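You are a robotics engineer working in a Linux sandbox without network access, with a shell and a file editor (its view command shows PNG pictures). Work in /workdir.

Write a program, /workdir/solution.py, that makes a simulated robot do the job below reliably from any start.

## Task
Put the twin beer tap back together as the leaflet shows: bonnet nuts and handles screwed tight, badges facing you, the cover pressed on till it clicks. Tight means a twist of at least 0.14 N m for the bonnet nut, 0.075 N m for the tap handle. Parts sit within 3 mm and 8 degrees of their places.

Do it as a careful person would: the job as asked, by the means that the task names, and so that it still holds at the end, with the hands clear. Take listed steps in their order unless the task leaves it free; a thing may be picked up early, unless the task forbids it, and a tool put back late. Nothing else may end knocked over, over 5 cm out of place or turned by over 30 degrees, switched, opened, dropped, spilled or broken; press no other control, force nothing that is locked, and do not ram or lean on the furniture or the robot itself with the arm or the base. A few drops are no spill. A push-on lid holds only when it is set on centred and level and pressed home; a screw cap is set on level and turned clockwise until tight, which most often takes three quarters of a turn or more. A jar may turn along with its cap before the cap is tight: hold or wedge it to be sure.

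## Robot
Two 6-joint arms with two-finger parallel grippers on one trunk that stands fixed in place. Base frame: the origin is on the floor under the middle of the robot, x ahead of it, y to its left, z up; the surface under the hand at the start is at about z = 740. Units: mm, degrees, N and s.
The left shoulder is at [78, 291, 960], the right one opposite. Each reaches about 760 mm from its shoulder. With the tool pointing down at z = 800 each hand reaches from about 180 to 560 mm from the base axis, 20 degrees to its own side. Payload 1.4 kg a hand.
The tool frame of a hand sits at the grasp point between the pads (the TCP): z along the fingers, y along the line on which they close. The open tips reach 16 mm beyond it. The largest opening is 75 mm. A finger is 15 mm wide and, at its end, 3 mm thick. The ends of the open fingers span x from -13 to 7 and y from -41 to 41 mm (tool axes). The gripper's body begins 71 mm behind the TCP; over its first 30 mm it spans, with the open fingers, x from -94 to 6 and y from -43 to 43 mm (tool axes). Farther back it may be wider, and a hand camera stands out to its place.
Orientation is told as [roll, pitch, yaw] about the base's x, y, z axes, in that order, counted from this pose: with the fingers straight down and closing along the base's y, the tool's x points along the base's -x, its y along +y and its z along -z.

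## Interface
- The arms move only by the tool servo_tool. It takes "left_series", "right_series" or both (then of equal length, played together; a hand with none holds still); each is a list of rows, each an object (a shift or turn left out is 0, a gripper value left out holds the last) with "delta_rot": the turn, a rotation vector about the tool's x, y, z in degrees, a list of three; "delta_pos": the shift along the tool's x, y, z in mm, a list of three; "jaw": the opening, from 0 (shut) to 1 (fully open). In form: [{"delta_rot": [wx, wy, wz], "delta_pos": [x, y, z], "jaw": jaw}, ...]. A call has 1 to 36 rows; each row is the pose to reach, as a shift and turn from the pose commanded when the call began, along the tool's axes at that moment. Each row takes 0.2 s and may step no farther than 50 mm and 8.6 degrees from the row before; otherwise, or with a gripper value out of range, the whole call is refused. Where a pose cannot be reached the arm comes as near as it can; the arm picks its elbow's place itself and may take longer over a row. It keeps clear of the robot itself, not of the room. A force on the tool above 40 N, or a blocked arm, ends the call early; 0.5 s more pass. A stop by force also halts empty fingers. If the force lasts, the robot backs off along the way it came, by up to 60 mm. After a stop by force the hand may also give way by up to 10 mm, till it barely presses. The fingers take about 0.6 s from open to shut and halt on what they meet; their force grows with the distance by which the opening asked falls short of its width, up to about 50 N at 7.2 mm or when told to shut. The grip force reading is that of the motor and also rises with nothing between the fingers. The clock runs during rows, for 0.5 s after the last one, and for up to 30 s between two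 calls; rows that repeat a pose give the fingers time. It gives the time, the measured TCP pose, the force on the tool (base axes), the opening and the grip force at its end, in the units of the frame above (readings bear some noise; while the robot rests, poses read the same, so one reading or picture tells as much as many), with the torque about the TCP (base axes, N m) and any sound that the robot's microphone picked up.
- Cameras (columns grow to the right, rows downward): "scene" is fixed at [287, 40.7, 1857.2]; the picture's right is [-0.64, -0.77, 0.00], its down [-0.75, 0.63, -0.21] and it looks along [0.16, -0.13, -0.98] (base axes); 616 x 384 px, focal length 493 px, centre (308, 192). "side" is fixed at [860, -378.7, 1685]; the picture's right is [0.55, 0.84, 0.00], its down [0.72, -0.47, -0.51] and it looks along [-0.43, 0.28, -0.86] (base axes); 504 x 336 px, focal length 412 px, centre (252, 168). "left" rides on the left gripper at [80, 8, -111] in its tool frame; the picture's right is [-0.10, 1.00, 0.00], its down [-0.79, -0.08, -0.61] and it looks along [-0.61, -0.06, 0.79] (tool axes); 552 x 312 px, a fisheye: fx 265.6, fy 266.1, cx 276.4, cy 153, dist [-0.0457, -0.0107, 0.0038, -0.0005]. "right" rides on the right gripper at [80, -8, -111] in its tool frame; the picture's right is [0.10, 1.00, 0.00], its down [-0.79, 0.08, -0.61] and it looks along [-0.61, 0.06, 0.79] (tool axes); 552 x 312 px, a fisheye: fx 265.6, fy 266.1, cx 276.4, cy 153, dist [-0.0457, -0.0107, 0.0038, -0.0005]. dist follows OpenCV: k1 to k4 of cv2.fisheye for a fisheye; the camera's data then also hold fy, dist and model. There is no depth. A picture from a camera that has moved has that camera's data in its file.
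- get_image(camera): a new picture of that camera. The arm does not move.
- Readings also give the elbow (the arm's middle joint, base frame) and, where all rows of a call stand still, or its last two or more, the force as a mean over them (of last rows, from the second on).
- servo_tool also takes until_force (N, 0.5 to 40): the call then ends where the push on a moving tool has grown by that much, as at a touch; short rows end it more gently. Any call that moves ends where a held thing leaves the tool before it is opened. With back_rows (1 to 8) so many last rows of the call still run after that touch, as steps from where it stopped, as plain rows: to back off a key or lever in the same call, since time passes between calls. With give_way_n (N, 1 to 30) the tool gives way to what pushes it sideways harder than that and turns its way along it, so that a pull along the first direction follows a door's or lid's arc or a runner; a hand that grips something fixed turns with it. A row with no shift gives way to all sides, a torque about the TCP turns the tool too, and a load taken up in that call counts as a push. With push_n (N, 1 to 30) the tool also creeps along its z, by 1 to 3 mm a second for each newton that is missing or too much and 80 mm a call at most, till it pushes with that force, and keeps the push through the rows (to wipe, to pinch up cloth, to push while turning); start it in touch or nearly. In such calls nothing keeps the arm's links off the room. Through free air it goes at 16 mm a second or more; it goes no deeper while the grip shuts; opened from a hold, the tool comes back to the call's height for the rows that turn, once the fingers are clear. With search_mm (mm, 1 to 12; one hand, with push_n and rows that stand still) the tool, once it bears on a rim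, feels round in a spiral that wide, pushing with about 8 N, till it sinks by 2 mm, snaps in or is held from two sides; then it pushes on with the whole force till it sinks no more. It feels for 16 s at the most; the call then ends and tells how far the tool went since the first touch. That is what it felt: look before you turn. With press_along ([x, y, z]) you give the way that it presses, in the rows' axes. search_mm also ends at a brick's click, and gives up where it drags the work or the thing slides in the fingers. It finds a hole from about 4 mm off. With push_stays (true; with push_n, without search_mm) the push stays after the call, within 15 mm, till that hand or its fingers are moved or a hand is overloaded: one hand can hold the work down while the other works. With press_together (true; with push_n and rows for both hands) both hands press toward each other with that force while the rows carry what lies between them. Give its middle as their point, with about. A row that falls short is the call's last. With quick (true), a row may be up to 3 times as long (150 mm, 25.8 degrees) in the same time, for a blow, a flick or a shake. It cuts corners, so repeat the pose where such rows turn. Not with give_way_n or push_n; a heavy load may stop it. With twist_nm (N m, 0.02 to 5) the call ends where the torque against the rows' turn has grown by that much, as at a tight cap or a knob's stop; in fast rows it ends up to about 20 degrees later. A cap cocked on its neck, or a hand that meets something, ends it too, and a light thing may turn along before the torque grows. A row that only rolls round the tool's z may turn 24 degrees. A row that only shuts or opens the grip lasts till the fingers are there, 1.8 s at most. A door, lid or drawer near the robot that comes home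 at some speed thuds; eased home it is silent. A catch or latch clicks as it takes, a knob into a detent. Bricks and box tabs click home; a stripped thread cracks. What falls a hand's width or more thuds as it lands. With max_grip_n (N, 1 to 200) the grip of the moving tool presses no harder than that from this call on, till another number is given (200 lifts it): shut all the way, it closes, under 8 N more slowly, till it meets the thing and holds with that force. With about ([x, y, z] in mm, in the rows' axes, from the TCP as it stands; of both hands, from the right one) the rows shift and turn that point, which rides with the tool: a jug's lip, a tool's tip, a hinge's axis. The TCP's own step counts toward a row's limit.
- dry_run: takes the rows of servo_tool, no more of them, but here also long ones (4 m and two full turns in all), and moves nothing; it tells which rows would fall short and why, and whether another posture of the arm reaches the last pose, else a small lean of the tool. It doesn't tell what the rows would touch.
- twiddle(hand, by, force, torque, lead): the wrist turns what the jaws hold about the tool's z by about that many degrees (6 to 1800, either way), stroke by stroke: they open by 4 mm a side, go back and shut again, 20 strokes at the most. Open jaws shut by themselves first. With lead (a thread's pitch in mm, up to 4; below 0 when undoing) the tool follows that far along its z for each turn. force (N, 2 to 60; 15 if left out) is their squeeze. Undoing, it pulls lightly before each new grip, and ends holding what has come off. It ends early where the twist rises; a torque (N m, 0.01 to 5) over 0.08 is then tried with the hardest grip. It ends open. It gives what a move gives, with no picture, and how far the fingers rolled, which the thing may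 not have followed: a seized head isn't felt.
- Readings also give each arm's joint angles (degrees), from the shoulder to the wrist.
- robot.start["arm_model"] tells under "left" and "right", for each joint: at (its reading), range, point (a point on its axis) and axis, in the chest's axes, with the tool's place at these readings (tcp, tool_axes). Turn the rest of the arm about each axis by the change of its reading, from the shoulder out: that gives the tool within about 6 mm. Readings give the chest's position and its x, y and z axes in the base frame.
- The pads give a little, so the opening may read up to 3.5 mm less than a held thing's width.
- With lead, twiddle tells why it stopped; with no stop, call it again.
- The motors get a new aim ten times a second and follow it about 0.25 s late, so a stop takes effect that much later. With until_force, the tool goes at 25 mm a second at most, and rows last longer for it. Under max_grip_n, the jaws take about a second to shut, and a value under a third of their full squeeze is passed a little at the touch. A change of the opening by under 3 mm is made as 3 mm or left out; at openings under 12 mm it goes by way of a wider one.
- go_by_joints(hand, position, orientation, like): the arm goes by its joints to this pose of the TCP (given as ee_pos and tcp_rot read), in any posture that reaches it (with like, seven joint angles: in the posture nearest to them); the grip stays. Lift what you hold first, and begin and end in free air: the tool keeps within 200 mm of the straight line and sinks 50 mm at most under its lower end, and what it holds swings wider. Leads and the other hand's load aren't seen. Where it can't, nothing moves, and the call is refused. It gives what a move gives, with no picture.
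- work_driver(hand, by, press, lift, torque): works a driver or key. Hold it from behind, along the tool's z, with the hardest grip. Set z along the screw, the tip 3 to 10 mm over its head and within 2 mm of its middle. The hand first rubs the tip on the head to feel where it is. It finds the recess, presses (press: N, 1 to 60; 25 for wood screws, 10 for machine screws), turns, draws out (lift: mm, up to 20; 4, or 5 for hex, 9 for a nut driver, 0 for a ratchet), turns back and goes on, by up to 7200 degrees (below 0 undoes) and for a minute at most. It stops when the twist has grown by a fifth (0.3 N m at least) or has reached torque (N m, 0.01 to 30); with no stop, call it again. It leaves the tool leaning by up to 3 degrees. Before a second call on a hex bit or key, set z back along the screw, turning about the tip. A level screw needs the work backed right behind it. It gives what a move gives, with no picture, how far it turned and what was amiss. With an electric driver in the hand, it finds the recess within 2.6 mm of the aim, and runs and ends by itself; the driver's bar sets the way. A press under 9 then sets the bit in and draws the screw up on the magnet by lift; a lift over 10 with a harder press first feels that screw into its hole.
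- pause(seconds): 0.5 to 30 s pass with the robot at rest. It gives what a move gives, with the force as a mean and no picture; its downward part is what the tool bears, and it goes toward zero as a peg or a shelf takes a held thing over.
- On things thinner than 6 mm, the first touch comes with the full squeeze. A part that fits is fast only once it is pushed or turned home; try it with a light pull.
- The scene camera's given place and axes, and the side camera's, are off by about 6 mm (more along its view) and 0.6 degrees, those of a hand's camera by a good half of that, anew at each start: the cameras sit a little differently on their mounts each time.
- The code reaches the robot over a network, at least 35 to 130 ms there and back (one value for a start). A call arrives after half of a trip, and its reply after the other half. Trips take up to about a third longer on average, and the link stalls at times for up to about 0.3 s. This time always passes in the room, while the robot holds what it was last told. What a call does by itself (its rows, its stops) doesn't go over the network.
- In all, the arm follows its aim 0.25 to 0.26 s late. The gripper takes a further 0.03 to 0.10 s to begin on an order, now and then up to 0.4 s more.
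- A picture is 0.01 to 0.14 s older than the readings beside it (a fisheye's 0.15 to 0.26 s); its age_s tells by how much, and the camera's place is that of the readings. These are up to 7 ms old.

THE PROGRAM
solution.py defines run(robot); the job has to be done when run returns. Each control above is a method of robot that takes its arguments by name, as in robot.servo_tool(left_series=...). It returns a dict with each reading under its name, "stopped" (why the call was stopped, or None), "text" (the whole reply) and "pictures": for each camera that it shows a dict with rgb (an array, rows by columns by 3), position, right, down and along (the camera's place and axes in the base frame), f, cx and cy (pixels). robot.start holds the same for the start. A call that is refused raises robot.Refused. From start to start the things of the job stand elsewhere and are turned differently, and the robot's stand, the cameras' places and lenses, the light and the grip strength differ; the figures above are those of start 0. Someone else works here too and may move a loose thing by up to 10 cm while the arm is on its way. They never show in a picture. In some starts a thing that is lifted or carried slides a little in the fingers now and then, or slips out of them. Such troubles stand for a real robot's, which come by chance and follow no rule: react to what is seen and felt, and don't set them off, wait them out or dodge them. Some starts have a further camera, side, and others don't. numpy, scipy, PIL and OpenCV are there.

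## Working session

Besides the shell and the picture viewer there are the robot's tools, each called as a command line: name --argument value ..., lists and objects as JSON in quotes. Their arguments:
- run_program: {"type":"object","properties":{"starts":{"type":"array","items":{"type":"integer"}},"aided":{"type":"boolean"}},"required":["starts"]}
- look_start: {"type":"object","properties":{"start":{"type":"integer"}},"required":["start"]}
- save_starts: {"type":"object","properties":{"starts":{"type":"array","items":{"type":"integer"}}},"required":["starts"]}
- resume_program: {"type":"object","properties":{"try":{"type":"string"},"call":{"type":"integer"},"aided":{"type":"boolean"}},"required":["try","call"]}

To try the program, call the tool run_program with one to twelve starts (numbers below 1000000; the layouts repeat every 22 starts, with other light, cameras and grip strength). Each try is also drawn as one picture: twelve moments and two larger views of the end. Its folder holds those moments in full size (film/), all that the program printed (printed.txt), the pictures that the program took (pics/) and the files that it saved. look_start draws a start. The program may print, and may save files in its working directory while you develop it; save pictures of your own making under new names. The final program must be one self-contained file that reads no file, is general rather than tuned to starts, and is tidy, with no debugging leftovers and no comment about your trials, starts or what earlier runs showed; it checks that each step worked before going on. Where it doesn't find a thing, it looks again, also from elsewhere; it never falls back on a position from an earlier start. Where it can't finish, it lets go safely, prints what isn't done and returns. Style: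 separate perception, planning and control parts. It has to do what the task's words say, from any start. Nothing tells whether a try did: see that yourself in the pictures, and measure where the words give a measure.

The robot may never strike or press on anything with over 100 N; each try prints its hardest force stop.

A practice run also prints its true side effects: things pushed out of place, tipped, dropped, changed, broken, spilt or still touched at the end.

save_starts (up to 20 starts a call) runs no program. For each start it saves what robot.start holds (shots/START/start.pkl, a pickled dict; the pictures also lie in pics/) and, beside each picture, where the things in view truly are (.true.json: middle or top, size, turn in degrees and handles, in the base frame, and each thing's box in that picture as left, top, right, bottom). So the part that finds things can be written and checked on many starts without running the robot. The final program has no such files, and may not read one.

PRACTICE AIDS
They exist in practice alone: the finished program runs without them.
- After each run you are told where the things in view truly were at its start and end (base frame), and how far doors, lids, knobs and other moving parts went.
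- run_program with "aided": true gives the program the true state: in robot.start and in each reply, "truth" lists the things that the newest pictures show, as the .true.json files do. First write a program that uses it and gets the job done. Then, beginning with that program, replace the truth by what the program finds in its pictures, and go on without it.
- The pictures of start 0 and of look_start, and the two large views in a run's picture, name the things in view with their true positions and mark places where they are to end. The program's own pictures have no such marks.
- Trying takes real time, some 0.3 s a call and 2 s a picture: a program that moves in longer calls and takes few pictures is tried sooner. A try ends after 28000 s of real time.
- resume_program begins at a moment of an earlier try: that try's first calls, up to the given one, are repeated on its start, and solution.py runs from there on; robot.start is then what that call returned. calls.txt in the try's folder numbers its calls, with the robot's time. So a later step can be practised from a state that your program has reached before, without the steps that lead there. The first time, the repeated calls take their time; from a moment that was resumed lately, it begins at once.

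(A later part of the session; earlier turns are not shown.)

```bash
cd /workdir; cat runs/091_start126/log.txt | cut -c1-200; ls runs/091_start126 runs/091_start126/pics; grep -n "def find_tap" -A48 src/d_survey.py; grep -n "def find_tap" -A30 src/q_cell.py
```

```text
  send l 5 to [239.6, 289.4, 1011.1] err [-0.4, -0.6, 1.1] [0.1, 0.4, 0.3] F [2.9, -1.2, 1.4] T [0.05, 0.05, 0.06] w 75.1 0.0  
  send r 8 to [239.4, -291.1, 1012.0] err [-0.6, -1.1, 2.0] [-0.4, 0.2, -0.2] F [3.2, -0.5, 1.8] T [-0.07, -0.01, -0.03] w 75.1 0.1  
tap [685.79, -776.49, -90.73] 0.49
align ['scene'] [[36.0, 232.0]] 0.16
tap [869.67, 167.15, -67.02] 0.36
align ['scene'] [[61.0, 164.0]] 0.37
  send l 7 to [189.4, 176.2, 1008.3] err [-2.1, -0.4, -1.7] [-0.0, 0.3, -0.1] F [1.2, -2.6, 1.1] T [0.03, 0.0, -0.01] w 75.1 0.1  
  send r 7 to [191.3, -177.2, 1010.3] err [-0.2, -0.6, 0.3] [0.0, 0.1, -0.0] F [-1.6, -2.3, -2.0] T [0.0, 0.0, -0.01] w 75.1 0.0  
tap [685.79, -776.49, -90.73] 0.49
align ['scene'] [[41.0, 245.0]] 0.17
tap [891.12, -87.8, 75.53] 0.4
align ['scene'] [[50.0, 108.0]] 0.47
  send l 12 to [203.6, 409.4, 1010.5] err [-0.7, 1.4, 0.5] [0.2, 0.2, 0.6] F [-1.9, -2.0, -1.8] T [0.06, -0.04, 0.01] w 75.1 0.1  
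  send r 13 to [204.5, -408.4, 1009.3] err [0.2, -0.4, -0.7] [-0.2, 0.1, -0.2] F [-0.7, 0.4, -0.7] T [0.0, 0.02, -0.05] w 75.1 0.1  
tap [682.76, -777.09, -90.56] 0.49
align ['scene'] [[38.0, 231.0]] 0.16
tap [571.17, -76.07, -11.66] 0.3
TROUBLE FATAL Traceback (most recent call last):
  File "solution.py", line 3078, in run
    job.cell.look_round()
    ~~~~~~~~~~~~~~~~~~~^^
  File "solution.py", line 2290, in look_round
    self.find_tap()
    ~~~~~~~~~~~~~^^
  File "solution.py", line 2258, in find_tap
    raise Trouble("the tap is not in sight")
<run_path>.Trouble: the tap is not in sight

  send l 7 to [240.6, 288.7, 1008.8] err [0.6, -1.3, -1.2] [-0.1, 0.0, -0.4] F [0.3, -0.4, 0.5] T [-0.02, 0.01, -0.03] w 75.1 0.1  
  send r 7 to [240.2, -290.4, 1008.9] err [0.2, -0.4, -1.1] [0.1, 0.2, -0.0] F [-1.3, -0.3, -0.6] T [0.03, 0.01, 0.04] w 75.1 0.1  
runs/091_start126:
calls.txt
film
film.png
log.txt
pics
printed.txt
solution.py

runs/091_start126/pics:
000_left.json
000_left.png
000_right.json
000_right.png
000_scene.json
000_scene.png
000_side.json
000_side.png
001_left.json
001_left.png
002_right.json
002_right.png
005_scene.json
005_scene.png
006_left.json
006_left.png
007_right.json
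007_right.png
011_scene.json
011_scene.png
012_left.json
012_left.png
013_right.json
013_right.png
017_scene.json
017_scene.png
018_left.json
018_left.png
019_right.json
019_right.png
218:    def find_tap(self, pictures, fixed):
219-        """Looks for the tap by its colours; tells whether its edges then fit one of the fixed cameras' pictures."""
220-        tap, match = place_on_table(pictures, TAP_LOOK, np.arange(-90, 91, 10))
221-        dbg("tap", tap, match)  # DBG
222-        self.reset("tap", tap, [15, 15, 3])
223-        found = False
224-        for picture in fixed:
225-            if match > 0.35 and self.align([picture]) > 0.55:
226-                self.improve(picture)
227-                found = True
228-        self.known = ["tap"] if found else []
229-        return found
230-
231-    def find_leaflet(self, pictures):
232-        """Looks for the leaflet behind the tap; if it does not show, room is left for one."""
233-        tap, yaw = self.pose("tap"), self.state("tap")[2]
234-        place, match = place_on_table(pictures, LEAFLET_LOOK, yaw + np.arange(-30, 31, 10),
235-                                      lambda places: np.abs(tap.inv(places)[:, :2] - [200, 0]).max(1) < 180)
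236-        edges = LEAFLET_FACE.edges(np.array([-500.0, 0, 500]))
237-        fitted, *_ = fit_edges(
238-            lambda x: [picture.camera.inv @ on_table(*x) for picture in pictures],
239-            lambda _, poses: [Outline(picture, *edges, seen) for picture, seen in zip(pictures, poses)],
240-            place, information_of([10, 10, 3]), (4, 3, 2, 1.5, 1))
241-        dbg("leaflet", place, match, fitted)  # DBG
242-        self.leaflet = (on_table(*fitted) if match > 0.3 else tap @ Pose(120 * EX))(LEAFLET)
243-        self.furniture["leaflet"] = [hull_planes(self.leaflet)]
244-
245-    def find_board(self, side, pictures):
246-        tap, yaw = self.pose("tap"), self.state("tap")[2]
247-        board, match = place_on_table(pictures, BOARD_LOOK, yaw + np.arange(-50, 51, 10),
248-                                      lambda places: tap.inv(places)[:, 1] * sign_of(side) > 100)
249-        dbg(side, "board", board, match)  # DBG
250-        if match > 0.4:
251-            self.reset(side + " board", board, [6, 6, 2.5])
252-
253-    def find_others(self, pictures):
254-        """Looks for the boards, the leaflet and the walls."""
255-        self.known = ["tap"]
256-        for side in SIDES:
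257-            self.find_board(side, pictures)
258-        self.find_leaflet([picture for picture in pictures if picture.name not in SIDES])
259-        self.find_walls(pictures)
260-        self.find_bare_mat(pictures)
261-
262-    def reset(self, name, state, deviations):
263-        slot = self.SLOTS[name]
264-        self.x[slot], self.covariance[slot], self.covariance[:, slot] = state, 0, 0
265-        self.loosen(name, deviations)
266-        if name not in self.known + ["part", "part size"]:
66:    def find_tap(self):
67-        """Looks for the tap with the arms parked and, if it does not show, with the arms swung to either side."""
68-        for turn in (0, 40, -40):
69-            for arm in self.arms.values():
70-                self.park(arm, turn)
71-            fixed = [self.picture(camera) for camera in self.fixed_cameras]
72-            self.pictures += fixed + [self.picture(side) for side in SIDES]
73-            if any(self.survey.find_tap(pictures, fixed) for pictures in (fixed[:1], self.pictures)):
74-                return
75-        raise Trouble("the tap is not in sight")
76-
77-    def stock_boards(self):
78-        """Puts the levers and badges where their boards are now."""
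79-        for (kind, side), part in self.racked.items():
80-            if side + " board" in self.survey.known:
81-                part.pose, part.match = self.survey.pose(side + " board") @ racked(kind, side), 1.0
82-
83-    def calibrate(self, arm):
84-        """Learns how this arm's readings err, by looking at its fingers and at the tap from several places."""
85-        survey, tap = self.survey, self.survey.pose("tap")
86-        shots = []
87-        for opening in (24, 75):
88-            arm.grip(opening)
89-            shots.append((arm.picture(), arm.width))
90-        survey.mounts[arm.side] = find_mount(shots, survey.mounts[arm.side])
91-        dbg("mount", arm.side, survey.mounts[arm.side].p)  # DBG
92-        body, board = tap((-40, 0, 60)), tap((-90, 270 * sign_of(arm.side), 0))
93-        pictures = []
94-        for target, *wish in ((board, 0, 10, 330), (body, 0, 20, 330), (body, 30, 30, 300), (body, -30, 35, 280),
95-                              (body, 0, 45, 260), (body, 0, 10, 260), (board, 0, 35, 250)):
96-            pictures += self.view(target, wish, [arm])
```

View /workdir/runs/091_start126/film.png

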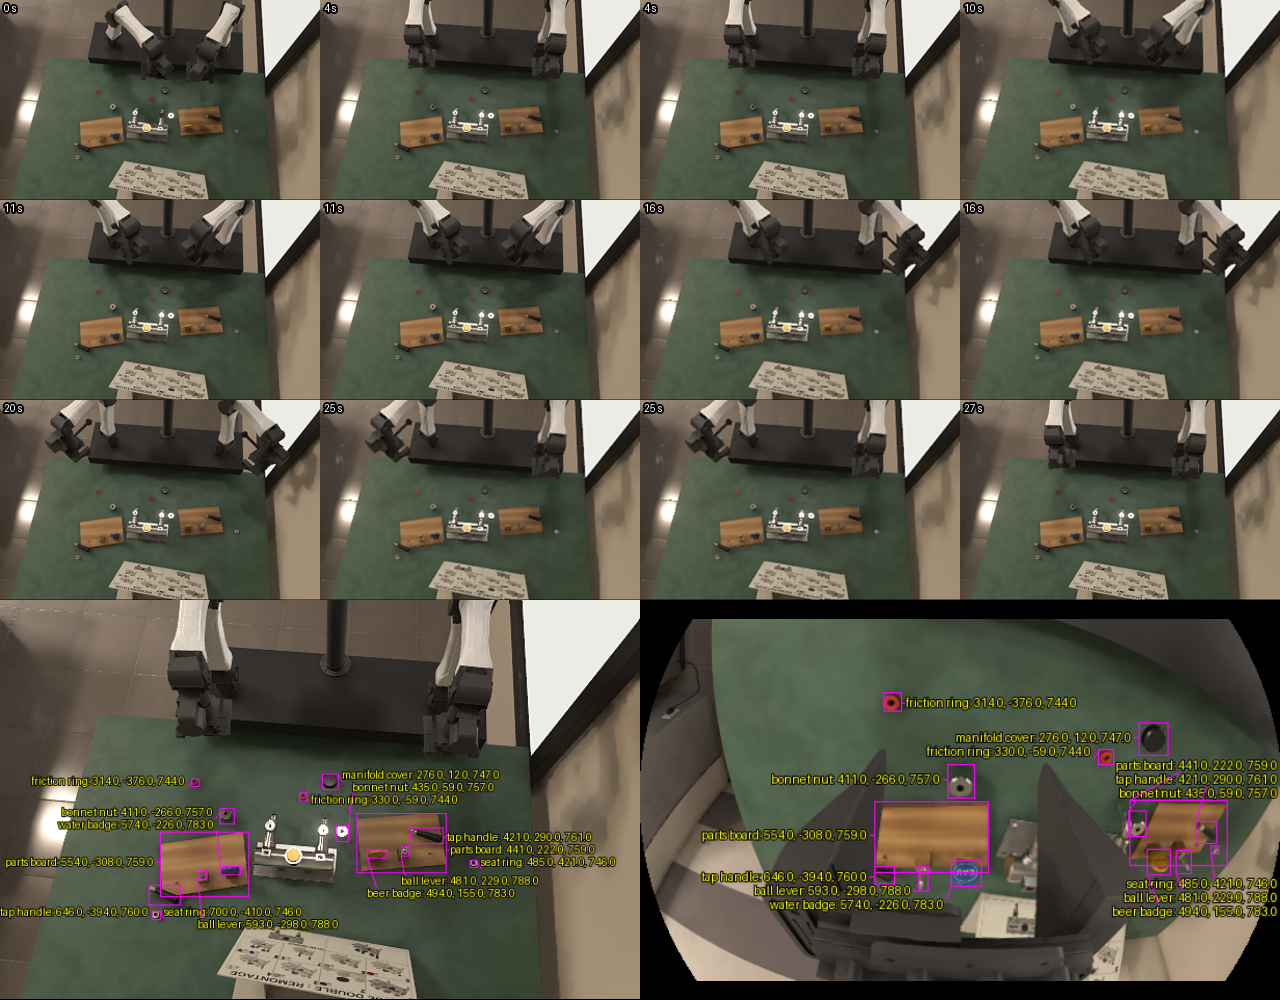

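```bash
cd /workdir && grep -n "def place_on_table" -B2 -A48 src/*.py | cut -d- -f2- | cut -c1-170; grep -n "_LOOK" src/b_models.py src/c_fit.py | head; grep -n "^TAP_LOOK" -B12 -A22 src/*.py | cut -c1-190
```

```text
21-
22-
src/d_survey.py:23:def place_on_table(pictures, look, yaws, allowed=lambda places: True):
24-    """The (x, y, yaw) at which a pattern of colours best matches the pictures, and the match from -1 to 1."""
25-    layers = [[(2 * cv2.GaussianBlur(picture.colour(colour), (0, 0), 1.0) - 1) * picture.free
26-               for colour, _, _ in look] for picture in pictures]
27-
28-    def match(tries):
29-        c, s = np.cos(np.radians(tries[:, 2:])), np.sin(np.radians(tries[:, 2:]))
30-        total = 0.0
31-        for k, (_, weight, points) in enumerate(look):
32-            x, y, z = np.array(points, float).T
33-            world = np.stack([tries[:, :1] + c * x - s * y, tries[:, 1:2] + s * x + c * y, 0 * c + z + TABLE], -1)
34-            pixels = [picture.pixels(world) for picture in pictures]
35-            votes = sum(look_up(layer[k], uv) for layer, uv in zip(layers, pixels))
36-            seen = sum(look_up(picture.free, uv) for picture, uv in zip(pictures, pixels))
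37-            total = total + weight * (votes / np.maximum(seen, 1)).mean(1)
38-        return np.where(allowed(tries * [1, 1, 0]), total / sum(abs(weight) for _, weight, _ in look), -1)
39-
40-    places = np.array(grid(np.arange(150.0, 950, 16), np.arange(-800.0, 800, 16), 0))
41-    places = places[allowed(places) & (places[:, 0] > 0)]
42-    tries = np.concatenate([places + [0, 0, yaw] for yaw in yaws])
43-    scores = np.concatenate([match(part) for part in np.array_split(tries, len(yaws))])
44-    random = np.random.default_rng(0)
45-    for spread in (8, 4, 2):
46-        best = tries[np.argsort(-scores)[:20]]
47-        tries = np.concatenate([best, best.repeat(40, 0) + random.normal(0, spread, (800, 3)) * [1, 1, 0.6]])
48-        scores = match(tries)
49-    return tries[np.argmax(scores)], float(scores.max())
50-
51-
52-def find_mount(shots, given):
53-    """The pose of a hand's camera in the frame of its fingers, from (picture, opening) pairs."""
54-    outlines = [finger_outline(width) for _, width in shots]
55-    shifts = np.array([(x, y, z) for x in np.arange(-10.0, 11) for y in np.arange(-8.0, 9) for z in np.arange(-12.0, 13, 2)])
56-    scores = 0
57-    for (picture, _), (points, tangents) in zip(shots, outlines):
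58-        outline = Outline(picture, points, tangents, given.inv, masked=False)
59-        strength = cv2.GaussianBlur(np.minimum(outline.profiles(60, 1.0)[1], 0.06), (5, 1), 1.2)
60-        across = np.einsum("ni,nij->jn", outline.normals, outline.jacobian[..., :3])
61-        index = np.clip(-shifts @ given.R @ across + 60.5, 0, 120).astype(int)
62-        scores = scores + strength[np.arange(len(strength)), index].sum(1)
63-    x, *_ = fit_edges(
64-        lambda x: [nudged_pose(given, x).inv] * len(shots),
65-        lambda x, poses: [Outline(shot[0], *edges, pose, masked=False)
66-                          for shot, edges, pose in zip(shots, outlines, poses)],
67-        np.zeros(6), information_of([3.5] * 3, [0.25] * 3), (2.5, 2, 1.5, 1, 0.8),
68-        start=np.r_[shifts[np.argmax(scores)], 0, 0, 0])
69-    return nudged_pose(given, x)
70-
71-
src/d_survey.py-1-
src/d_survey.py-2-
src/d_survey.py-3-# ----------------------------------------------------------------------------
src/d_survey.py-4-# Perception: the fixed things, and how far the arms' readings are off
src/d_survey.py-5-# ----------------------------------------------------------------------------
src/d_survey.py-6-
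src/d_survey.py-7-def grid(xs, ys, z):
src/d_survey.py-8-    return [(x, y, z) for x in xs for y in ys]
src/d_survey.py-9-
src/d_survey.py-10-
src/d_survey.py:11:TAP_LOOK = [("brass", 1.0, grid((-8, 0, 8), (-8, 0, 8), BOSS_TOP)),
src/d_survey.py-12-            ("grey", 1.0, grid((-12, 12), (-95, -70, -40, 40, 70, 95), 78) + grid((-45,), (-100, -35, 0, 35, 100), 6)),
src/d_survey.py-13-            ("grey", 1.0, grid((-35, -55, -76, -95, -115), (-TAP_Y, TAP_Y), 72)),
src/d_survey.py-14-            ("grey", -1.0, grid((-100, -130), (-120, -20, 20, 120), 30) + grid((-30, 30), (-140, 140), 30))]
src/d_survey.py-15-BOARD_LOOK = [("wood", 2.0, grid((-65, -30, 10, 65), (-105, -50, 0, 50, 105), BOARD_TOP)),
src/d_survey.py-16-              ("wood", -1.0, grid((-87, 87), (-100, -35, 35, 100), 5) + grid((-60, 0, 60), (-127, 127), 5)),
src/d_survey.py-17-              ("mat", 1.0, grid((-87, 87), (-100, -35, 35, 100), 5) + grid((-60, 0, 60), (-127, 127), 5))]
src/d_survey.py-18-LEAFLET_LOOK = [("paper", 2.0, [(x, y, 1.73 * x) for x in (6, 40, 90, 140) for y in (-198, -100, 0, 100, 198)]),
src/d_survey.py-19-                ("mat", 1.0, grid((-14,), (-190, -100, 0, 100, 190), 0)),
src/d_survey.py-20-                ("paper", -1.0, [(x, y, 1.73 * x) for x in (10, 50, 100) for y in (-226, 226)])]
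src/d_survey.py-21-
src/d_survey.py-22-
src/d_survey.py-23-def place_on_table(pictures, look, yaws, allowed=lambda places: True):
src/d_survey.py-24-    """The (x, y, yaw) at which a pattern of colours best matches the pictures, and the match from -1 to 1."""
src/d_survey.py-25-    layers = [[(2 * cv2.GaussianBlur(picture.colour(colour), (0, 0), 1.0) - 1) * picture.free
src/d_survey.py-26-               for colour, _, _ in look] for picture in pictures]
src/d_survey.py-27-
src/d_survey.py-28-    def match(tries):
src/d_survey.py-29-        c, s = np.cos(np.radians(tries[:, 2:])), np.sin(np.radians(tries[:, 2:]))
src/d_survey.py-30-        total = 0.0
src/d_survey.py-31-        for k, (_, weight, points) in enumerate(look):
src/d_survey.py-32-            x, y, z = np.array(points, float).T
src/d_survey.py-33-            world = np.stack([tries[:, :1] + c * x - s * y, tries[:, 1:2] + s * x + c * y, 0 * c + z + TABLE], -1)
```

```bash
cd /workdir && sed -n 1,217p src/d_survey.py; ls shots | wc -l; ls shots | tr '\n' ' '
```

```text
# ----------------------------------------------------------------------------
# Perception: the fixed things, and how far the arms' readings are off
# ----------------------------------------------------------------------------

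def grid(xs, ys, z):
    return [(x, y, z) for x in xs for y in ys]


TAP_LOOK = [("brass", 1.0, grid((-8, 0, 8), (-8, 0, 8), BOSS_TOP)),
            ("grey", 1.0, grid((-12, 12), (-95, -70, -40, 40, 70, 95), 78) + grid((-45,), (-100, -35, 0, 35, 100), 6)),
            ("grey", 1.0, grid((-35, -55, -76, -95, -115), (-TAP_Y, TAP_Y), 72)),
            ("grey", -1.0, grid((-100, -130), (-120, -20, 20, 120), 30) + grid((-30, 30), (-140, 140), 30))]
BOARD_LOOK = [("wood", 2.0, grid((-65, -30, 10, 65), (-105, -50, 0, 50, 105), BOARD_TOP)),
              ("wood", -1.0, grid((-87, 87), (-100, -35, 35, 100), 5) + grid((-60, 0, 60), (-127, 127), 5)),
              ("mat", 1.0, grid((-87, 87), (-100, -35, 35, 100), 5) + grid((-60, 0, 60), (-127, 127), 5))]
LEAFLET_LOOK = [("paper", 2.0, [(x, y, 1.73 * x) for x in (6, 40, 90, 140) for y in (-198, -100, 0, 100, 198)]),
                ("mat", 1.0, grid((-14,), (-190, -100, 0, 100, 190), 0)),
                ("paper", -1.0, [(x, y, 1.73 * x) for x in (10, 50, 100) for y in (-226, 226)])]


def place_on_table(pictures, look, yaws, allowed=lambda places: True):
    """The (x, y, yaw) at which a pattern of colours best matches the pictures, and the match from -1 to 1."""
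    layers = [[(2 * cv2.GaussianBlur(picture.colour(colour), (0, 0), 1.0) - 1) * picture.free
               for colour, _, _ in look] for picture in pictures]

    def match(tries):
        c, s = np.cos(np.radians(tries[:, 2:])), np.sin(np.radians(tries[:, 2:]))
        total = 0.0
        for k, (_, weight, points) in enumerate(look):
            x, y, z = np.array(points, float).T
            world = np.stack([tries[:, :1] + c * x - s * y, tries[:, 1:2] + s * x + c * y, 0 * c + z + TABLE], -1)
            pixels = [picture.pixels(world) for picture in pictures]
            votes = sum(look_up(layer[k], uv) for layer, uv in zip(layers, pixels))
            seen = sum(look_up(picture.free, uv) for picture, uv in zip(pictures, pixels))
            total = total + weight * (votes / np.maximum(seen, 1)).mean(1)
        return np.where(allowed(tries * [1, 1, 0]), total / sum(abs(weight) for _, weight, _ in look), -1)

    places = np.array(grid(np.arange(150.0, 950, 16), np.arange(-800.0, 800, 16), 0))
    places = places[allowed(places) & (places[:, 0] > 0)]
    tries = np.concatenate([places + [0, 0, yaw] for yaw in yaws])
    scores = np.concatenate([match(part) for part in np.array_split(tries, len(yaws))])
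    random = np.random.default_rng(0)
    for spread in (8, 4, 2):
        best = tries[np.argsort(-scores)[:20]]
        tries = np.concatenate([best, best.repeat(40, 0) + random.normal(0, spread, (800, 3)) * [1, 1, 0.6]])
        scores = match(tries)
    return tries[np.argmax(scores)], float(scores.max())


def find_mount(shots, given):
    """The pose of a hand's camera in the frame of its fingers, from (picture, opening) pairs."""
    outlines = [finger_outline(width) for _, width in shots]
    shifts = np.array([(x, y, z) for x in np.arange(-10.0, 11) for y in np.arange(-8.0, 9) for z in np.arange(-12.0, 13, 2)])
    scores = 0
    for (picture, _), (points, tangents) in zip(shots, outlines):
        outline = Outline(picture, points, tangents, given.inv, masked=False)
        strength = cv2.GaussianBlur(np.minimum(outline.profiles(60, 1.0)[1], 0.06), (5, 1), 1.2)
        across = np.einsum("ni,nij->jn", outline.normals, outline.jacobian[..., :3])
        index = np.clip(-shifts @ given.R @ across + 60.5, 0, 120).astype(int)
        scores = scores + strength[np.arange(len(strength)), index].sum(1)
    x, *_ = fit_edges(
        lambda x: [nudged_pose(given, x).inv] * len(shots),
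        lambda x, poses: [Outline(shot[0], *edges, pose, masked=False)
                          for shot, edges, pose in zip(shots, outlines, poses)],
        np.zeros(6), information_of([3.5] * 3, [0.25] * 3), (2.5, 2, 1.5, 1, 0.8),
        start=np.r_[shifts[np.argmax(scores)], 0, 0, 0])
    return nudged_pose(given, x)


def share_of(support):
    return sum(found for found, _ in support) / (sum(whole for _, whole in support) + 1e-6)


def shrunk(seen, size, middle):
    """The pose, in a camera's frame, at which a model looks like a thing that is `size` times as large."""
    return seen.shifted(seen(middle) * (1 / size - 1))


def slots(sizes):
    ends = np.cumsum(list(sizes.values()))
    return {name: np.arange(end - size, end) for (name, size), end in zip(sizes.items(), ends)}


class Survey:
    """One estimate, improved by every picture, of where things are and how the arms' readings err.

    An arm's errors are six lasting joint offsets, six that fade as the joint moves, a shift of the fingers,
    a shift and tilt of its base, and the sag of its wrist.
    One part at a time is followed, lying or in a hand.
    """

    ARM = [1.2, 1.2, 1.2, 1.8, 1.8, 2.5, 0.2, 0.15, 0.15, 0.25, 0.25, 0.25, 2, 1, 2, 8, 5, 3, 0.5, 0.8, 0.5]
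    CAMERA, THING = [6, 6, 9, 0.6, 0.6, 0.6], [25, 25, 4]
    DEVIATIONS = {"left": ARM, "right": ARM, "scene": CAMERA, "side": CAMERA,
                  "tap": THING, "left board": THING, "right board": THING, "part": [5] * 6, "part size": [0.015]}
    SLOTS = slots({name: len(deviations) for name, deviations in DEVIATIONS.items()})
    FADING, SAG, WRIST_STOP = 12.0, 0.7, 86.5
    SLIDES = [([0.8, 0.3, 0.8, 1, 2, 1], 4.5, 0.0), ([3, 0.3, 3, 1, 8, 1], 2.0, 0.025), ([10, 1, 10, 3, 24, 3], 0.0, 0.08)]

    def __init__(self):
        self.covariance = np.diag(np.concatenate(list(self.DEVIATIONS.values())) ** 2)
        self.x = np.zeros(len(self.covariance))
        self.shapes = {"tap": TAP, "left board": BOARDS["left"], "right board": BOARDS["right"]}
        self.mounts, self.joints, self.known, self.furniture = {}, {}, [], {}
        self.leaflet, self.bare, self.part_pose, self.holder = None, None, Pose(), None

    def state(self, name, x=None):
        return (self.x if x is None else x)[self.SLOTS[name]]

    def pose(self, name, x=None):
        state = self.state(name, x)
        if name == "part":
            return self.frame(self.holder, x) @ nudged_pose(self.part_pose, state)
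        return on_table(*state)

    def frame(self, hand, x=None):
        return self.tool(hand, self.joints[hand], x) if hand else Pose()

    @property
    def held(self):
        """The pose of the followed part in the tool that holds it."""
        return nudged_pose(self.part_pose, self.state("part"))

    def _fade(self, side, shares, deviations):
        kept, play = np.ones(len(self.x)), self.SLOTS[side][6:12]
        kept[play] = shares
        self.x *= kept
        self.covariance *= np.outer(kept, kept)
        self.covariance[play, play] += np.square(deviations) * (1 - kept[play] ** 2)

    def moved(self, side, joints):
        """Lets the passing part of the joint offsets fade with the way that each joint has gone."""
        self._fade(side, np.exp(-np.abs(joints - self.joints.get(side, joints)) / self.FADING), self.ARM[6:12])
        self.joints[side] = joints

    def strained(self, side, scale):
        """Allows for the arm's having bent under a load, or having sprung back if the scale is 1."""
        self._fade(side, 0.0, scale * np.array(self.ARM[6:12]))

    def _offsets(self, joints, error):
        offsets = error[:6] + error[6:12]
        offsets[3] += (self.SAG + error[20]) * math.sin(math.radians(joints[1:4].sum()))
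        return offsets

    @staticmethod
    def _base(side, error):
        return Pose(error[15:18]).turned(rx(error[18]) @ ry(error[19]), shoulder(side))

    def tool(self, side, joints, x=None):
        """The true pose of a tool whose joints read like this."""
        error = self.state(side, x)
        return self._base(side, error) @ forward(joints + self._offsets(joints, error), side) @ Pose(error[12:15])

    def joints_for(self, side, pose):
        """What the joints read when the tool truly has this pose."""
        error = self.state(side)
        joints = inverse(self._base(side, error).inv @ pose @ Pose(-error[12:15]), side)
        return joints - self._offsets(joints - self._offsets(joints, error), error)

    def joint_room(self, side, joints):
        """Degrees left to the nearest limit of the readings, or to the true stop of the wrist's pitch."""
        return min(joint_room(joints), self.WRIST_STOP - abs((joints + self._offsets(joints, self.state(side)))[3]))

    def camera(self, picture, x=None):
        if picture.name in SIDES:
            return self.tool(picture.name, picture.joints, x) @ self.mounts[picture.name]
        return nudged_pose(picture.given, self.state(picture.name, x))

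    def place(self, picture):
        picture.camera = self.camera(picture)
        if picture.name in SIDES:
            picture.tool = picture.camera @ self.mounts[picture.name].inv

    def solids(self):
        found = [solid for name in self.known for solid in self.shapes[name].at(self.pose(name))]
        return found + [solid for solids in self.furniture.values() for solid in solids]

    def ground(self, points):
        """The height of the table, a board or the tap's plate under these points."""
        heights = np.full(points.shape[:-1], TABLE)
        for name in self.known:
            corners, local = self.shapes[name].hulls[0], self.pose(name).inv(points)
            over = ((local > corners[0]) & (local < corners[-1]))[..., :2].all(-1)
            heights[over] = TABLE + corners[-1, 2]
        return heights

    def find_walls(self, pictures):
        """Takes whatever lies beyond the mat's left and right edges for walls."""
        tap, reaches = self.pose("tap"), np.arange(300.0, 1100, 10)
        for s in (1, -1):
            points = tap(np.array(grid(np.arange(-330.0, 200, 25), s * reaches, 0)).reshape(-1, len(reaches), 3))
            seen, green = (votes.sum(0) for votes in self._mat_votes(pictures, points))
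            bare = (seen > 4) & (green < 0.3 * seen)
            edges = reaches[:-3][bare[:-3] & bare[1:-2] & bare[3:]]
            dbg("wall", s, edges[:1])  # DBG
            if len(edges):
                wall = Box((-900, s * (edges[0] - 20), 0), (900, s * (edges[0] + 500), 2000), None)
                self.furniture["wall %d" % s] = moved_solids(wall.solids, tap)

    def find_bare_mat(self, pictures):
        """Notes the points near the robot round which the pictures show the mat."""
        xs, ys = np.arange(180.0, 600, 15), np.arange(-600.0, 600, 15)
        points = np.array(grid(xs, ys, TABLE)).reshape(len(xs), len(ys), 3)
        seen, green = self._mat_votes(pictures, points)
        self.bare = points[cv2.blur(np.float32(green > 0.5 * seen), (7, 7)) > 0.75]

    @staticmethod
    def _mat_votes(pictures, points):
        """In how many pictures each point is in view, and in how many it has the mat's colour."""
        seen = green = 0
        for picture in pictures:
            uv = picture.pixels(points)
            seen, green = seen + look_up(picture.free, uv), green + look_up(picture.free * picture.colour("mat"), uv)
        return seen, green

22
0 1 10 11 12 13 14 15 16 17 18 19 2 20 21 3 4 5 6 7 8 9 
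```

```bash
cd /workdir && grep -n "class Picture" -A95 src/c_fit.py | cut -d- -f2- | cut -c1-170; grep -n "def align" -A42 src/d_survey.py | cut -d- -f2- | cut -c1-170; cat dev/lib.py | head -80; cat runs/091_start126/pics/005_scene.json
```

```text
23:class Picture:
    """A picture with its lens and the best known pose of its camera."""

    def __init__(self, name, data):
        self.rgb = np.asarray(data["rgb"])[..., :3]
        self.data = {k: v for k, v in data.items() if k != "rgb"}  # DBG
        self.focal = np.array([data["f"], data.get("fy", data["f"])], float)
        self.middle = np.array([data["cx"], data["cy"]], float)
        self.dist = list(data["dist"]) if data.get("model") == "fisheye" else None
        left, _, right = np.linalg.svd(np.array([data["right"], data["down"], data["along"]], float).T)
        self.camera = Pose(data["position"], left @ right)
        self.given, self.name = self.camera, name
        self.joints = self.tool = self.width = self.fits = None
        self.free = np.zeros(self.rgb.shape[:2], np.float32)
        self.free[2:-2, 2:-2] = 1
        if self.dist:
            v, u = np.mgrid[:self.rgb.shape[0], :self.rgb.shape[1]]
            self.free[np.hypot(u - self.middle[0], v - self.middle[1]) > self.focal[0]] = 0
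        self.inside = self.free.copy()
        red, green, blue = cv2.split(self.smoothed())
        light = (red + green + blue) / 3
        level = cv2.GaussianBlur(light, (0, 0), 4)[..., None] + 20
        layers = np.dstack([0.7 * light, 1.6 * (red - green), 1.2 * (blue - green)])
        self.slope_u = cv2.Sobel(layers, cv2.CV_32F, 1, 0) / (8 * level)
        self.slope_v = cv2.Sobel(layers, cv2.CV_32F, 0, 1) / (8 * level)

    def smoothed(self):
        return cv2.GaussianBlur(self.rgb.astype(np.float32), (0, 0), 0.7)

    @cached_property
    def tones(self):
        """Redness, blueness and lightness of each pixel, in logarithms, measured against the green mat."""
        logs = np.log(self.smoothed() + 8)
        tones = np.dstack([logs[..., 0] - logs[..., 1], logs[..., 2] - logs[..., 1], logs.mean(2)])
        samples = tones[::3, ::3].reshape(-1, 3)
        green = samples[(samples[:, 0] < -0.07) & (samples[:, 1] < -0.06) & (samples[:, 2] > 3.3)]
        return tones - (np.median(green, 0) if len(green) > 200 else np.float32([-0.19, -0.19, 4.3]))

    def colour(self, name):
        """How much each pixel looks like this material, from 0 to 1."""
        likeness = 1.0
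        for tone, (low, high), soft in zip(cv2.split(self.tones), COLOURS[name], (0.08, 0.08, 0.2)):
            likeness = likeness * np.clip(np.minimum(tone - low, high - tone) / soft + 0.5, 0, 1)
        return likeness

    def _bend(self, t):
        k, t2 = self.dist, t * t
        return 1 + t2 * (k[0] + t2 * (k[1] + t2 * (k[2] + t2 * k[3])))

    def lens(self, points):
        """Pixels of points given in the camera's frame."""
        if self.dist:
            off = np.hypot(points[..., 0], points[..., 1]) + 1e-9
            t = np.minimum(np.arctan2(off, points[..., 2]), 1.6)
            scale = t * self._bend(t) / off
        else:
            scale = 1 / np.maximum(points[..., 2], 1.0)
        return self.middle + self.focal * points[..., :2] * scale[..., None]

    def pixels(self, points):
        return self.lens(self.camera.inv(points))

    def rays(self, uv):
        flat = (np.asarray(uv, float) - self.middle) / self.focal
        depth = np.ones(flat.shape[:-1])
        if self.dist:
            t = off = np.minimum(np.linalg.norm(flat, axis=-1), 1.3) + 1e-9
            for _ in range(8):
                t = off / self._bend(t)
            depth = off / np.tan(t)
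        return unit(np.concatenate([flat, depth[..., None]], -1)) @ self.camera.R.T

    def at_height(self, uv, z):
        rays = self.rays(uv)
        return self.camera.p + rays * ((z - self.camera.p[2]) / np.minimum(rays[..., 2], -0.02))[..., None]

    def scale_at(self, point):
        """Pixels per millimetre at a point."""
        return self.focal[0] / norm(point - self.camera.p)

    def clarity(self, points):
        """How well colours show at these points on the table: from near by, and not at a grazing angle."""
        offsets = self.camera.p - points
        return np.minimum(self.focal[0] / np.linalg.norm(offsets, axis=-1), 1.5) * np.minimum(1.5 * unit(offsets)[..., 2] ** 2, 1)

    def cover(self, points, margin, mask=None):
        """Marks the outline round these points as hidden."""
        mask, seen = self.free if mask is None else mask, self.camera.inv(points)
        seen = seen[seen[:, 2] > 0]
        if len(seen):
            hull = cv2.convexHull(np.clip(self.lens(seen), -2000, 3000).round().astype(np.int32))
            cv2.fillConvexPoly(mask, hull, 0)
            cv2.polylines(mask, [hull], True, 0, 2 * margin + 1)

    def cover_solids(self, solids):
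        """Marks the pixels at which these solids stand before what lies on the table."""
352:    def align(self, pictures):
        """Corrects the rough estimate by matching the tap in several pictures at once; gives the fit."""
        active, problem, covariance = self._problem(pictures, ["tap"])
        prior = np.linalg.inv(covariance)
        values, information, support = fit_edges(*problem, prior, (3.0, 2.0, 1.5, 1.2), search_edges(*problem, covariance))
        dbg("align", [p.name for p in pictures], np.round(support).tolist(), share_of(support))  # DBG
        if share_of(support) > 0.5:
            self._update(active, values, 0.98 * prior + 0.02 * information)
        return share_of(support)

    def _fit(self, picture, names, others=()):
        """The states that bear on the picture, their best values and information, and each thing's support."""
        active, problem, covariance = self._problem([picture], names, others)
        doubt = edge_doubt(*problem, covariance)
        if doubt is None:
            return None, {}
        start = search_edges(*problem, covariance) if doubt > 3 else None
        values, information, support = fit_edges(*problem, np.linalg.inv(covariance), (3, 2, 1.4, 1, 0.8), start)
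        dbg("improve", picture.name, "doubt %.1f" % doubt, list(names), np.round(support).tolist())  # DBG
        return (active, values, information), dict(zip(names, support))

    def improve(self, picture, names=("tap",), others=()):
        """Fits these things to a picture, in which the solids `others` may hide them; gives each one's fit."""
        if picture.name in SIDES:
            self.moved(picture.name, picture.joints)
        estimate, support = self._fit(picture, names, others)
        fits = {name: found / whole for name, (found, whole) in support.items() if whole > 5}
        good = [name for name in names if fits.get(name, 1) >= 0.4]
        if len(good) < len(names):
            return {**fits, **(self.improve(picture, good, others) if good else {})}
        if estimate:
            self._update(*estimate)
            self.place(picture)
        return fits

    def refind(self, guesses, pictures, others):
        """Follows the part anew from that (pose, deviations) guess which comes to fit the pictures best; gives the fit."""
        before, outcomes = (self.x, self.covariance), []
        for rank, (pose, deviations) in enumerate(guesses):
            self.x, self.covariance = (values.copy() for values in before)
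            self.follow(self.shapes["part"], pose, deviations)
            fits = [self.improve(picture, ["part"], others).get("part") for picture in pictures]
            fit = np.mean([fit for fit in fits if fit is not None] or [0.0])
import os
os.environ['OMP_NUM_THREADS']='1';os.environ['OPENBLAS_NUM_THREADS']='1'
import json,glob,pickle,time,sys
from PIL import Image
VERB=[1]
def dbg(*a):
    if VERB[0]:print(*a)
for _f in sorted(glob.glob('/workdir/src/[a-y]_*.py')): exec(compile(open(_f).read(),_f,'exec'))
np.set_printoptions(suppress=True,linewidth=200,precision=2)
_u=open('/workdir/dev/util.py').read();exec(_u[_u.index('def load'):_u.index('def tri')])
def zoom(pic,uv=None,box=None,k=3,col=(255,0,255),gamma=1):
    im=pic.rgb if gamma==1 else (255*(pic.rgb/255)**gamma).astype(np.uint8)
    x0,y0,x1,y1=[int(v) for v in box] if box is not None else (0,0,im.shape[1],im.shape[0])
    M=np.array([[k,0,-x0*k+(k-1)/2],[0,k,-y0*k+(k-1)/2]],float)
    im=cv2.warpAffine(im,M,(int((x1-x0)*k),int((y1-y0)*k)),flags=cv2.INTER_CUBIC)
    if uv is not None:
        for U,c in (uv if isinstance(uv,list) else [(uv,col)]):
            for a in U@M[:,:2].T+M[:,2]:
                if abs(a).max()<1e4: cv2.circle(im,tuple(np.round(a).astype(int)),1 if k>=3 else 0,c,-1)
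    return im
def label(im,t): cv2.putText(im,str(t),(3,13),0,.45,(255,255,0),1,cv2.LINE_AA);return im

def reading(o,s):
    r=o[s+'_tcp_rot'];return Pose(o[s+'_ee_pos'],rz(r[2])@ry(r[1])@rx(r[0])@TOOL_DOWN)
def runpics(folder,s):
    d=start(s);gm={k:reading(d,k).inv@Picture(k,d['pictures'][k]).given for k in SIDES};out=[]
    for f in sorted(glob.glob(folder+'/pics/*.png')):
        n=f[:-4].split('_')[-1];p=Picture(n,load(f));p.no=int(os.path.basename(f).split('_')[0])
        if n in SIDES: p.joints=inverse(p.given@gm[n].inv,n)
        out.append(p)
    return out,gm
def blank(p,w=75):
    for h in finger_hulls(w): p.cover(p.tool(h),3)
    p.cover(p.tool(grid(np.linspace(-94, 8, 5), np.linspace(-60, 60, 9), -62)), 3)
exec(open('/workdir/dev/dbg.py').read().replace('def dbg(','def dbg_('))
def data(pat): return pickle.load(open(sorted(glob.glob('/workdir/runs/%s/d.pkl'%pat))[-1],'rb'))
SETS={13:'020',14:'020',15:'021',0:'021',1:'021',6:'021',18:'021',4:'021'}
def dataset(s):
    D=data('%s_start%d'%(SETS[s],s));S=unpack_survey(D['survey'])
    B=[t for t in D['truth'] if t['name']=='parts board'];a=[];b=[]
    for t in B:
        n=min(('left board','right board'),key=lambda n:norm(S.pose(n).p[:2]-t['centre'][:2]));a.append(S.pose(n).p);b.append(np.r_[t['centre'][:2],TABLE])
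    a,b=np.array(a),np.array(b);dy=heading(a[1]-a[0])-heading(b[1]-b[0]) if len(a)>1 else 0
    G=Pose(a.mean(0),rz(dy))@Pose(-b.mean(0))
    for t in D['truth']+[t for t,_,_ in D['parts']]:t['c']=G(t['centre'])
    return D,S
NAMES={'manifold cover':COVER,'seat ring':SEAT_RING,'friction ring':FRICTION_RING,'bonnet nut':NUT,'tap handle':HANDLE}
def racks(S):return [h for s in SIDES for k in(LEVER,BADGE) for h in Part(k,S.pose(s+' board')@racked(k,s)).hulls()]
def leaf(S,s):
    import ast
    l=[l for l in open(glob.glob('/workdir/runs/%s_start%d/log.txt'%(SETS[s],s))[0]) if l.startswith('leaflet')][-1]
    S.leaflet=on_table(*ast.literal_eval(l[8:l.index(']')+1]))(LEAFLET)
def snaps(run):
    out=[]
    with open((glob.glob('/workdir/runs/%s/snaps.pkl'%run) or sorted(glob.glob('/workdir/runs/%s*/snaps.pkl'%run)))[-1],'rb') as f:
        while True:
            try: out.append(pickle.load(f))
            except EOFError: return out
class _R:
    def __init__(s,n): s.start=start(n); s.Refused=Exception
    def get_image(s,camera): return s.start
def job_at(path):
    import re
    return restore(_R(int(re.search(r'start(\d+)',path).group(1))%22),path)
def replay(J,run,numbers):
    """the run's own pictures, placed by the job's survey"""
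    C=J.cell;S=C.survey;d=C.robot.start;gm={k:reading(d,k).inv@Picture(k,d['pictures'][k]).given for k in SIDES};out=[]
    for f in sorted(glob.glob('/workdir/runs/%s/pics/*.png'%run),key=lambda x:int(os.path.basename(x).split('_')[0])):
        no=int(os.path.basename(f).split('_')[0]);n=f[:-4].split('_')[-1]
        if no in numbers:
            p=Picture(n,load(f));p.no=no
            if n in SIDES: p.joints=inverse(p.given@gm[n].inv,n);p.width=20;S.moved(n,p.joints)
            S.place(p)
            if n in SIDES: blank(p,20)
            p.cover_solids(Solids(stand(0)));S.improve(p,S.known,C.clutter());out.append(p)
    return out
def wrap(a): return (a+180)%360-180
{"position": [910.9, 51.2, 2197.4], "right": [-0.0819, 0.9966, 0.0], "down": [0.9268, 0.0762, -0.3678], "along": [-0.3666, -0.0301, -0.9299], "f": 527.5, "cx": 308.0, "cy": 192.0, "age_s": 0.061}
```

```bash
cd /workdir && sed -n 1,66p src/q_cell.py; sed -n 96,135p src/q_cell.py
```

```text
# ----------------------------------------------------------------------------
# Control: both arms in their surroundings, and looking round
# ----------------------------------------------------------------------------

class Cell:
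    """The two arms and what is known of the things round them."""

    def __init__(self, robot):
        self.robot, self.survey = robot, Survey()
        self.arms = {side: Arm(robot, side, self.survey) for side in SIDES}
        self.fixed_cameras = [name for name in robot.start.get("pictures", ["scene"]) if name not in SIDES]
        self.racked = {(kind, side): Part(kind, Pose(), 0.0, guided=True) for side in SIDES for kind in (LEVER, BADGE)}
        self.parts = list(self.racked.values())
        self.usable, self.pictures, self.awkward, self.setbacks = [], [], [], []

    def clutter(self, without=None):
        """The solids of the parts that are not on the tap."""
        return [solid for part in self.parts if part is not without and part.match > 0.55 for solid in part.solids()]

    def other(self, arm):
        return self.arms[opposite(arm.side)]

    def room(self, arm):
        return Room(self.survey.solids() + self.clutter(), self.other(arm).body())

    def room_to_plan(self, without=None):
        return Room(self.survey.solids() + self.clutter(without), setbacks=self.setbacks)

    def mishaps_at(self, part):
        return sum(norm(part.middle - place) < 20 for place in self.awkward)

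    def park(self, arm, turn=0):
        goal = PARKED[arm.side] + [turn, 0, 0, 0, 0, 0]
        if joint_way(arm.joints, goal) > 40:
            arm.travel(goal, self.room(arm))

    def picture(self, camera):
        """A new picture in which the robot's own parts are marked as hiding what lies behind them."""
        if camera in SIDES:
            picture = self.arms[camera].picture()
        else:
            picture = Picture(camera, self.robot.get_image(camera=camera)["pictures"][camera])
            self.survey.place(picture)
        picture.cover_solids(Solids(stand(0)))
        for side in SIDES:
            if side != camera:
                picture.cover_balls(self.arms[side].body())
        return picture

    def view(self, target, wish, arms=None, blockers=(), earlier=()):
        """A list with one picture of a point, or with none. The nearer hand takes it, unless the other sees much better."""
        blockers, options = Solids(stand(2) + list(blockers)), []
        for rank, arm in enumerate(sorted(arms or self.usable, key=lambda arm: norm(target - shoulder(arm.side)))):
            room = Room(self.survey.solids() + self.clutter(), parked_balls(opposite(arm.side)))
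            options += [(cost + 2 * rank, joints, arm)
                        for cost, joints in viewpoints(self.survey, arm.side, room, target, wish, blockers, earlier)]
        for _, joints, arm in sorted(options, key=first):
            with suppress(Trouble):
                self.park(self.other(arm))
                arm.travel(joints, self.room(arm))
                return [self.picture(arm.side)]
        return []

    def find_tap(self):
            pictures += self.view(target, wish, [arm])
        if len(pictures) >= 3 and survey.align(pictures[:4]) > 0.5:
            self.usable.append(arm)
            for picture in pictures:
                survey.improve(picture)
            self.pictures += pictures
        self.park(arm)

    def look_round(self):
        """Finds the tap, calibrates the arms that can reach it, and then finds the boards exactly."""
        survey = self.survey
        self.find_tap()
        survey.find_others(self.pictures)
        self.stock_boards()
        for arm in self.arms.values():
            if norm((survey.pose("tap")((NECK_X, 0, 0)) - shoulder(arm.side))[:2]) < 740:
                self.calibrate(arm)
        if not self.usable:
            raise Trouble("neither hand's camera could be matched with the tap")
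        blind = [side for side in SIDES if self.arms[side] not in self.usable]
        self.pictures = [picture for picture in self.pictures if picture.name not in blind]
        for picture in self.pictures:
            survey.place(picture)
        survey.find_others([picture for k, picture in enumerate(self.pictures) if k % 2 or picture.name not in SIDES])
        for picture in self.pictures:
            survey.improve(picture, survey.known)
        for picture in self.pictures:
            survey.place(picture)
        self.stock_boards()
        self.take_stock(self.pictures, LOOSE_KINDS)
        self.pictures = []

    def sights(self, pictures):
        hulls = [hull for part in self.parts if part.guided and part.match > 0 for hull in part.hulls()]
        return [Sight(picture, self.survey, hulls) for picture in pictures]

    def take_stock(self, pictures, kinds):
        """Adds the likely places of parts of these kinds to the list. One that overlaps another kind's is trusted less."""
        for found in find_parts(self.sights(pictures), self.survey, kinds):
            overlapping = [part for part in self.parts if overlap(part, found)]
```

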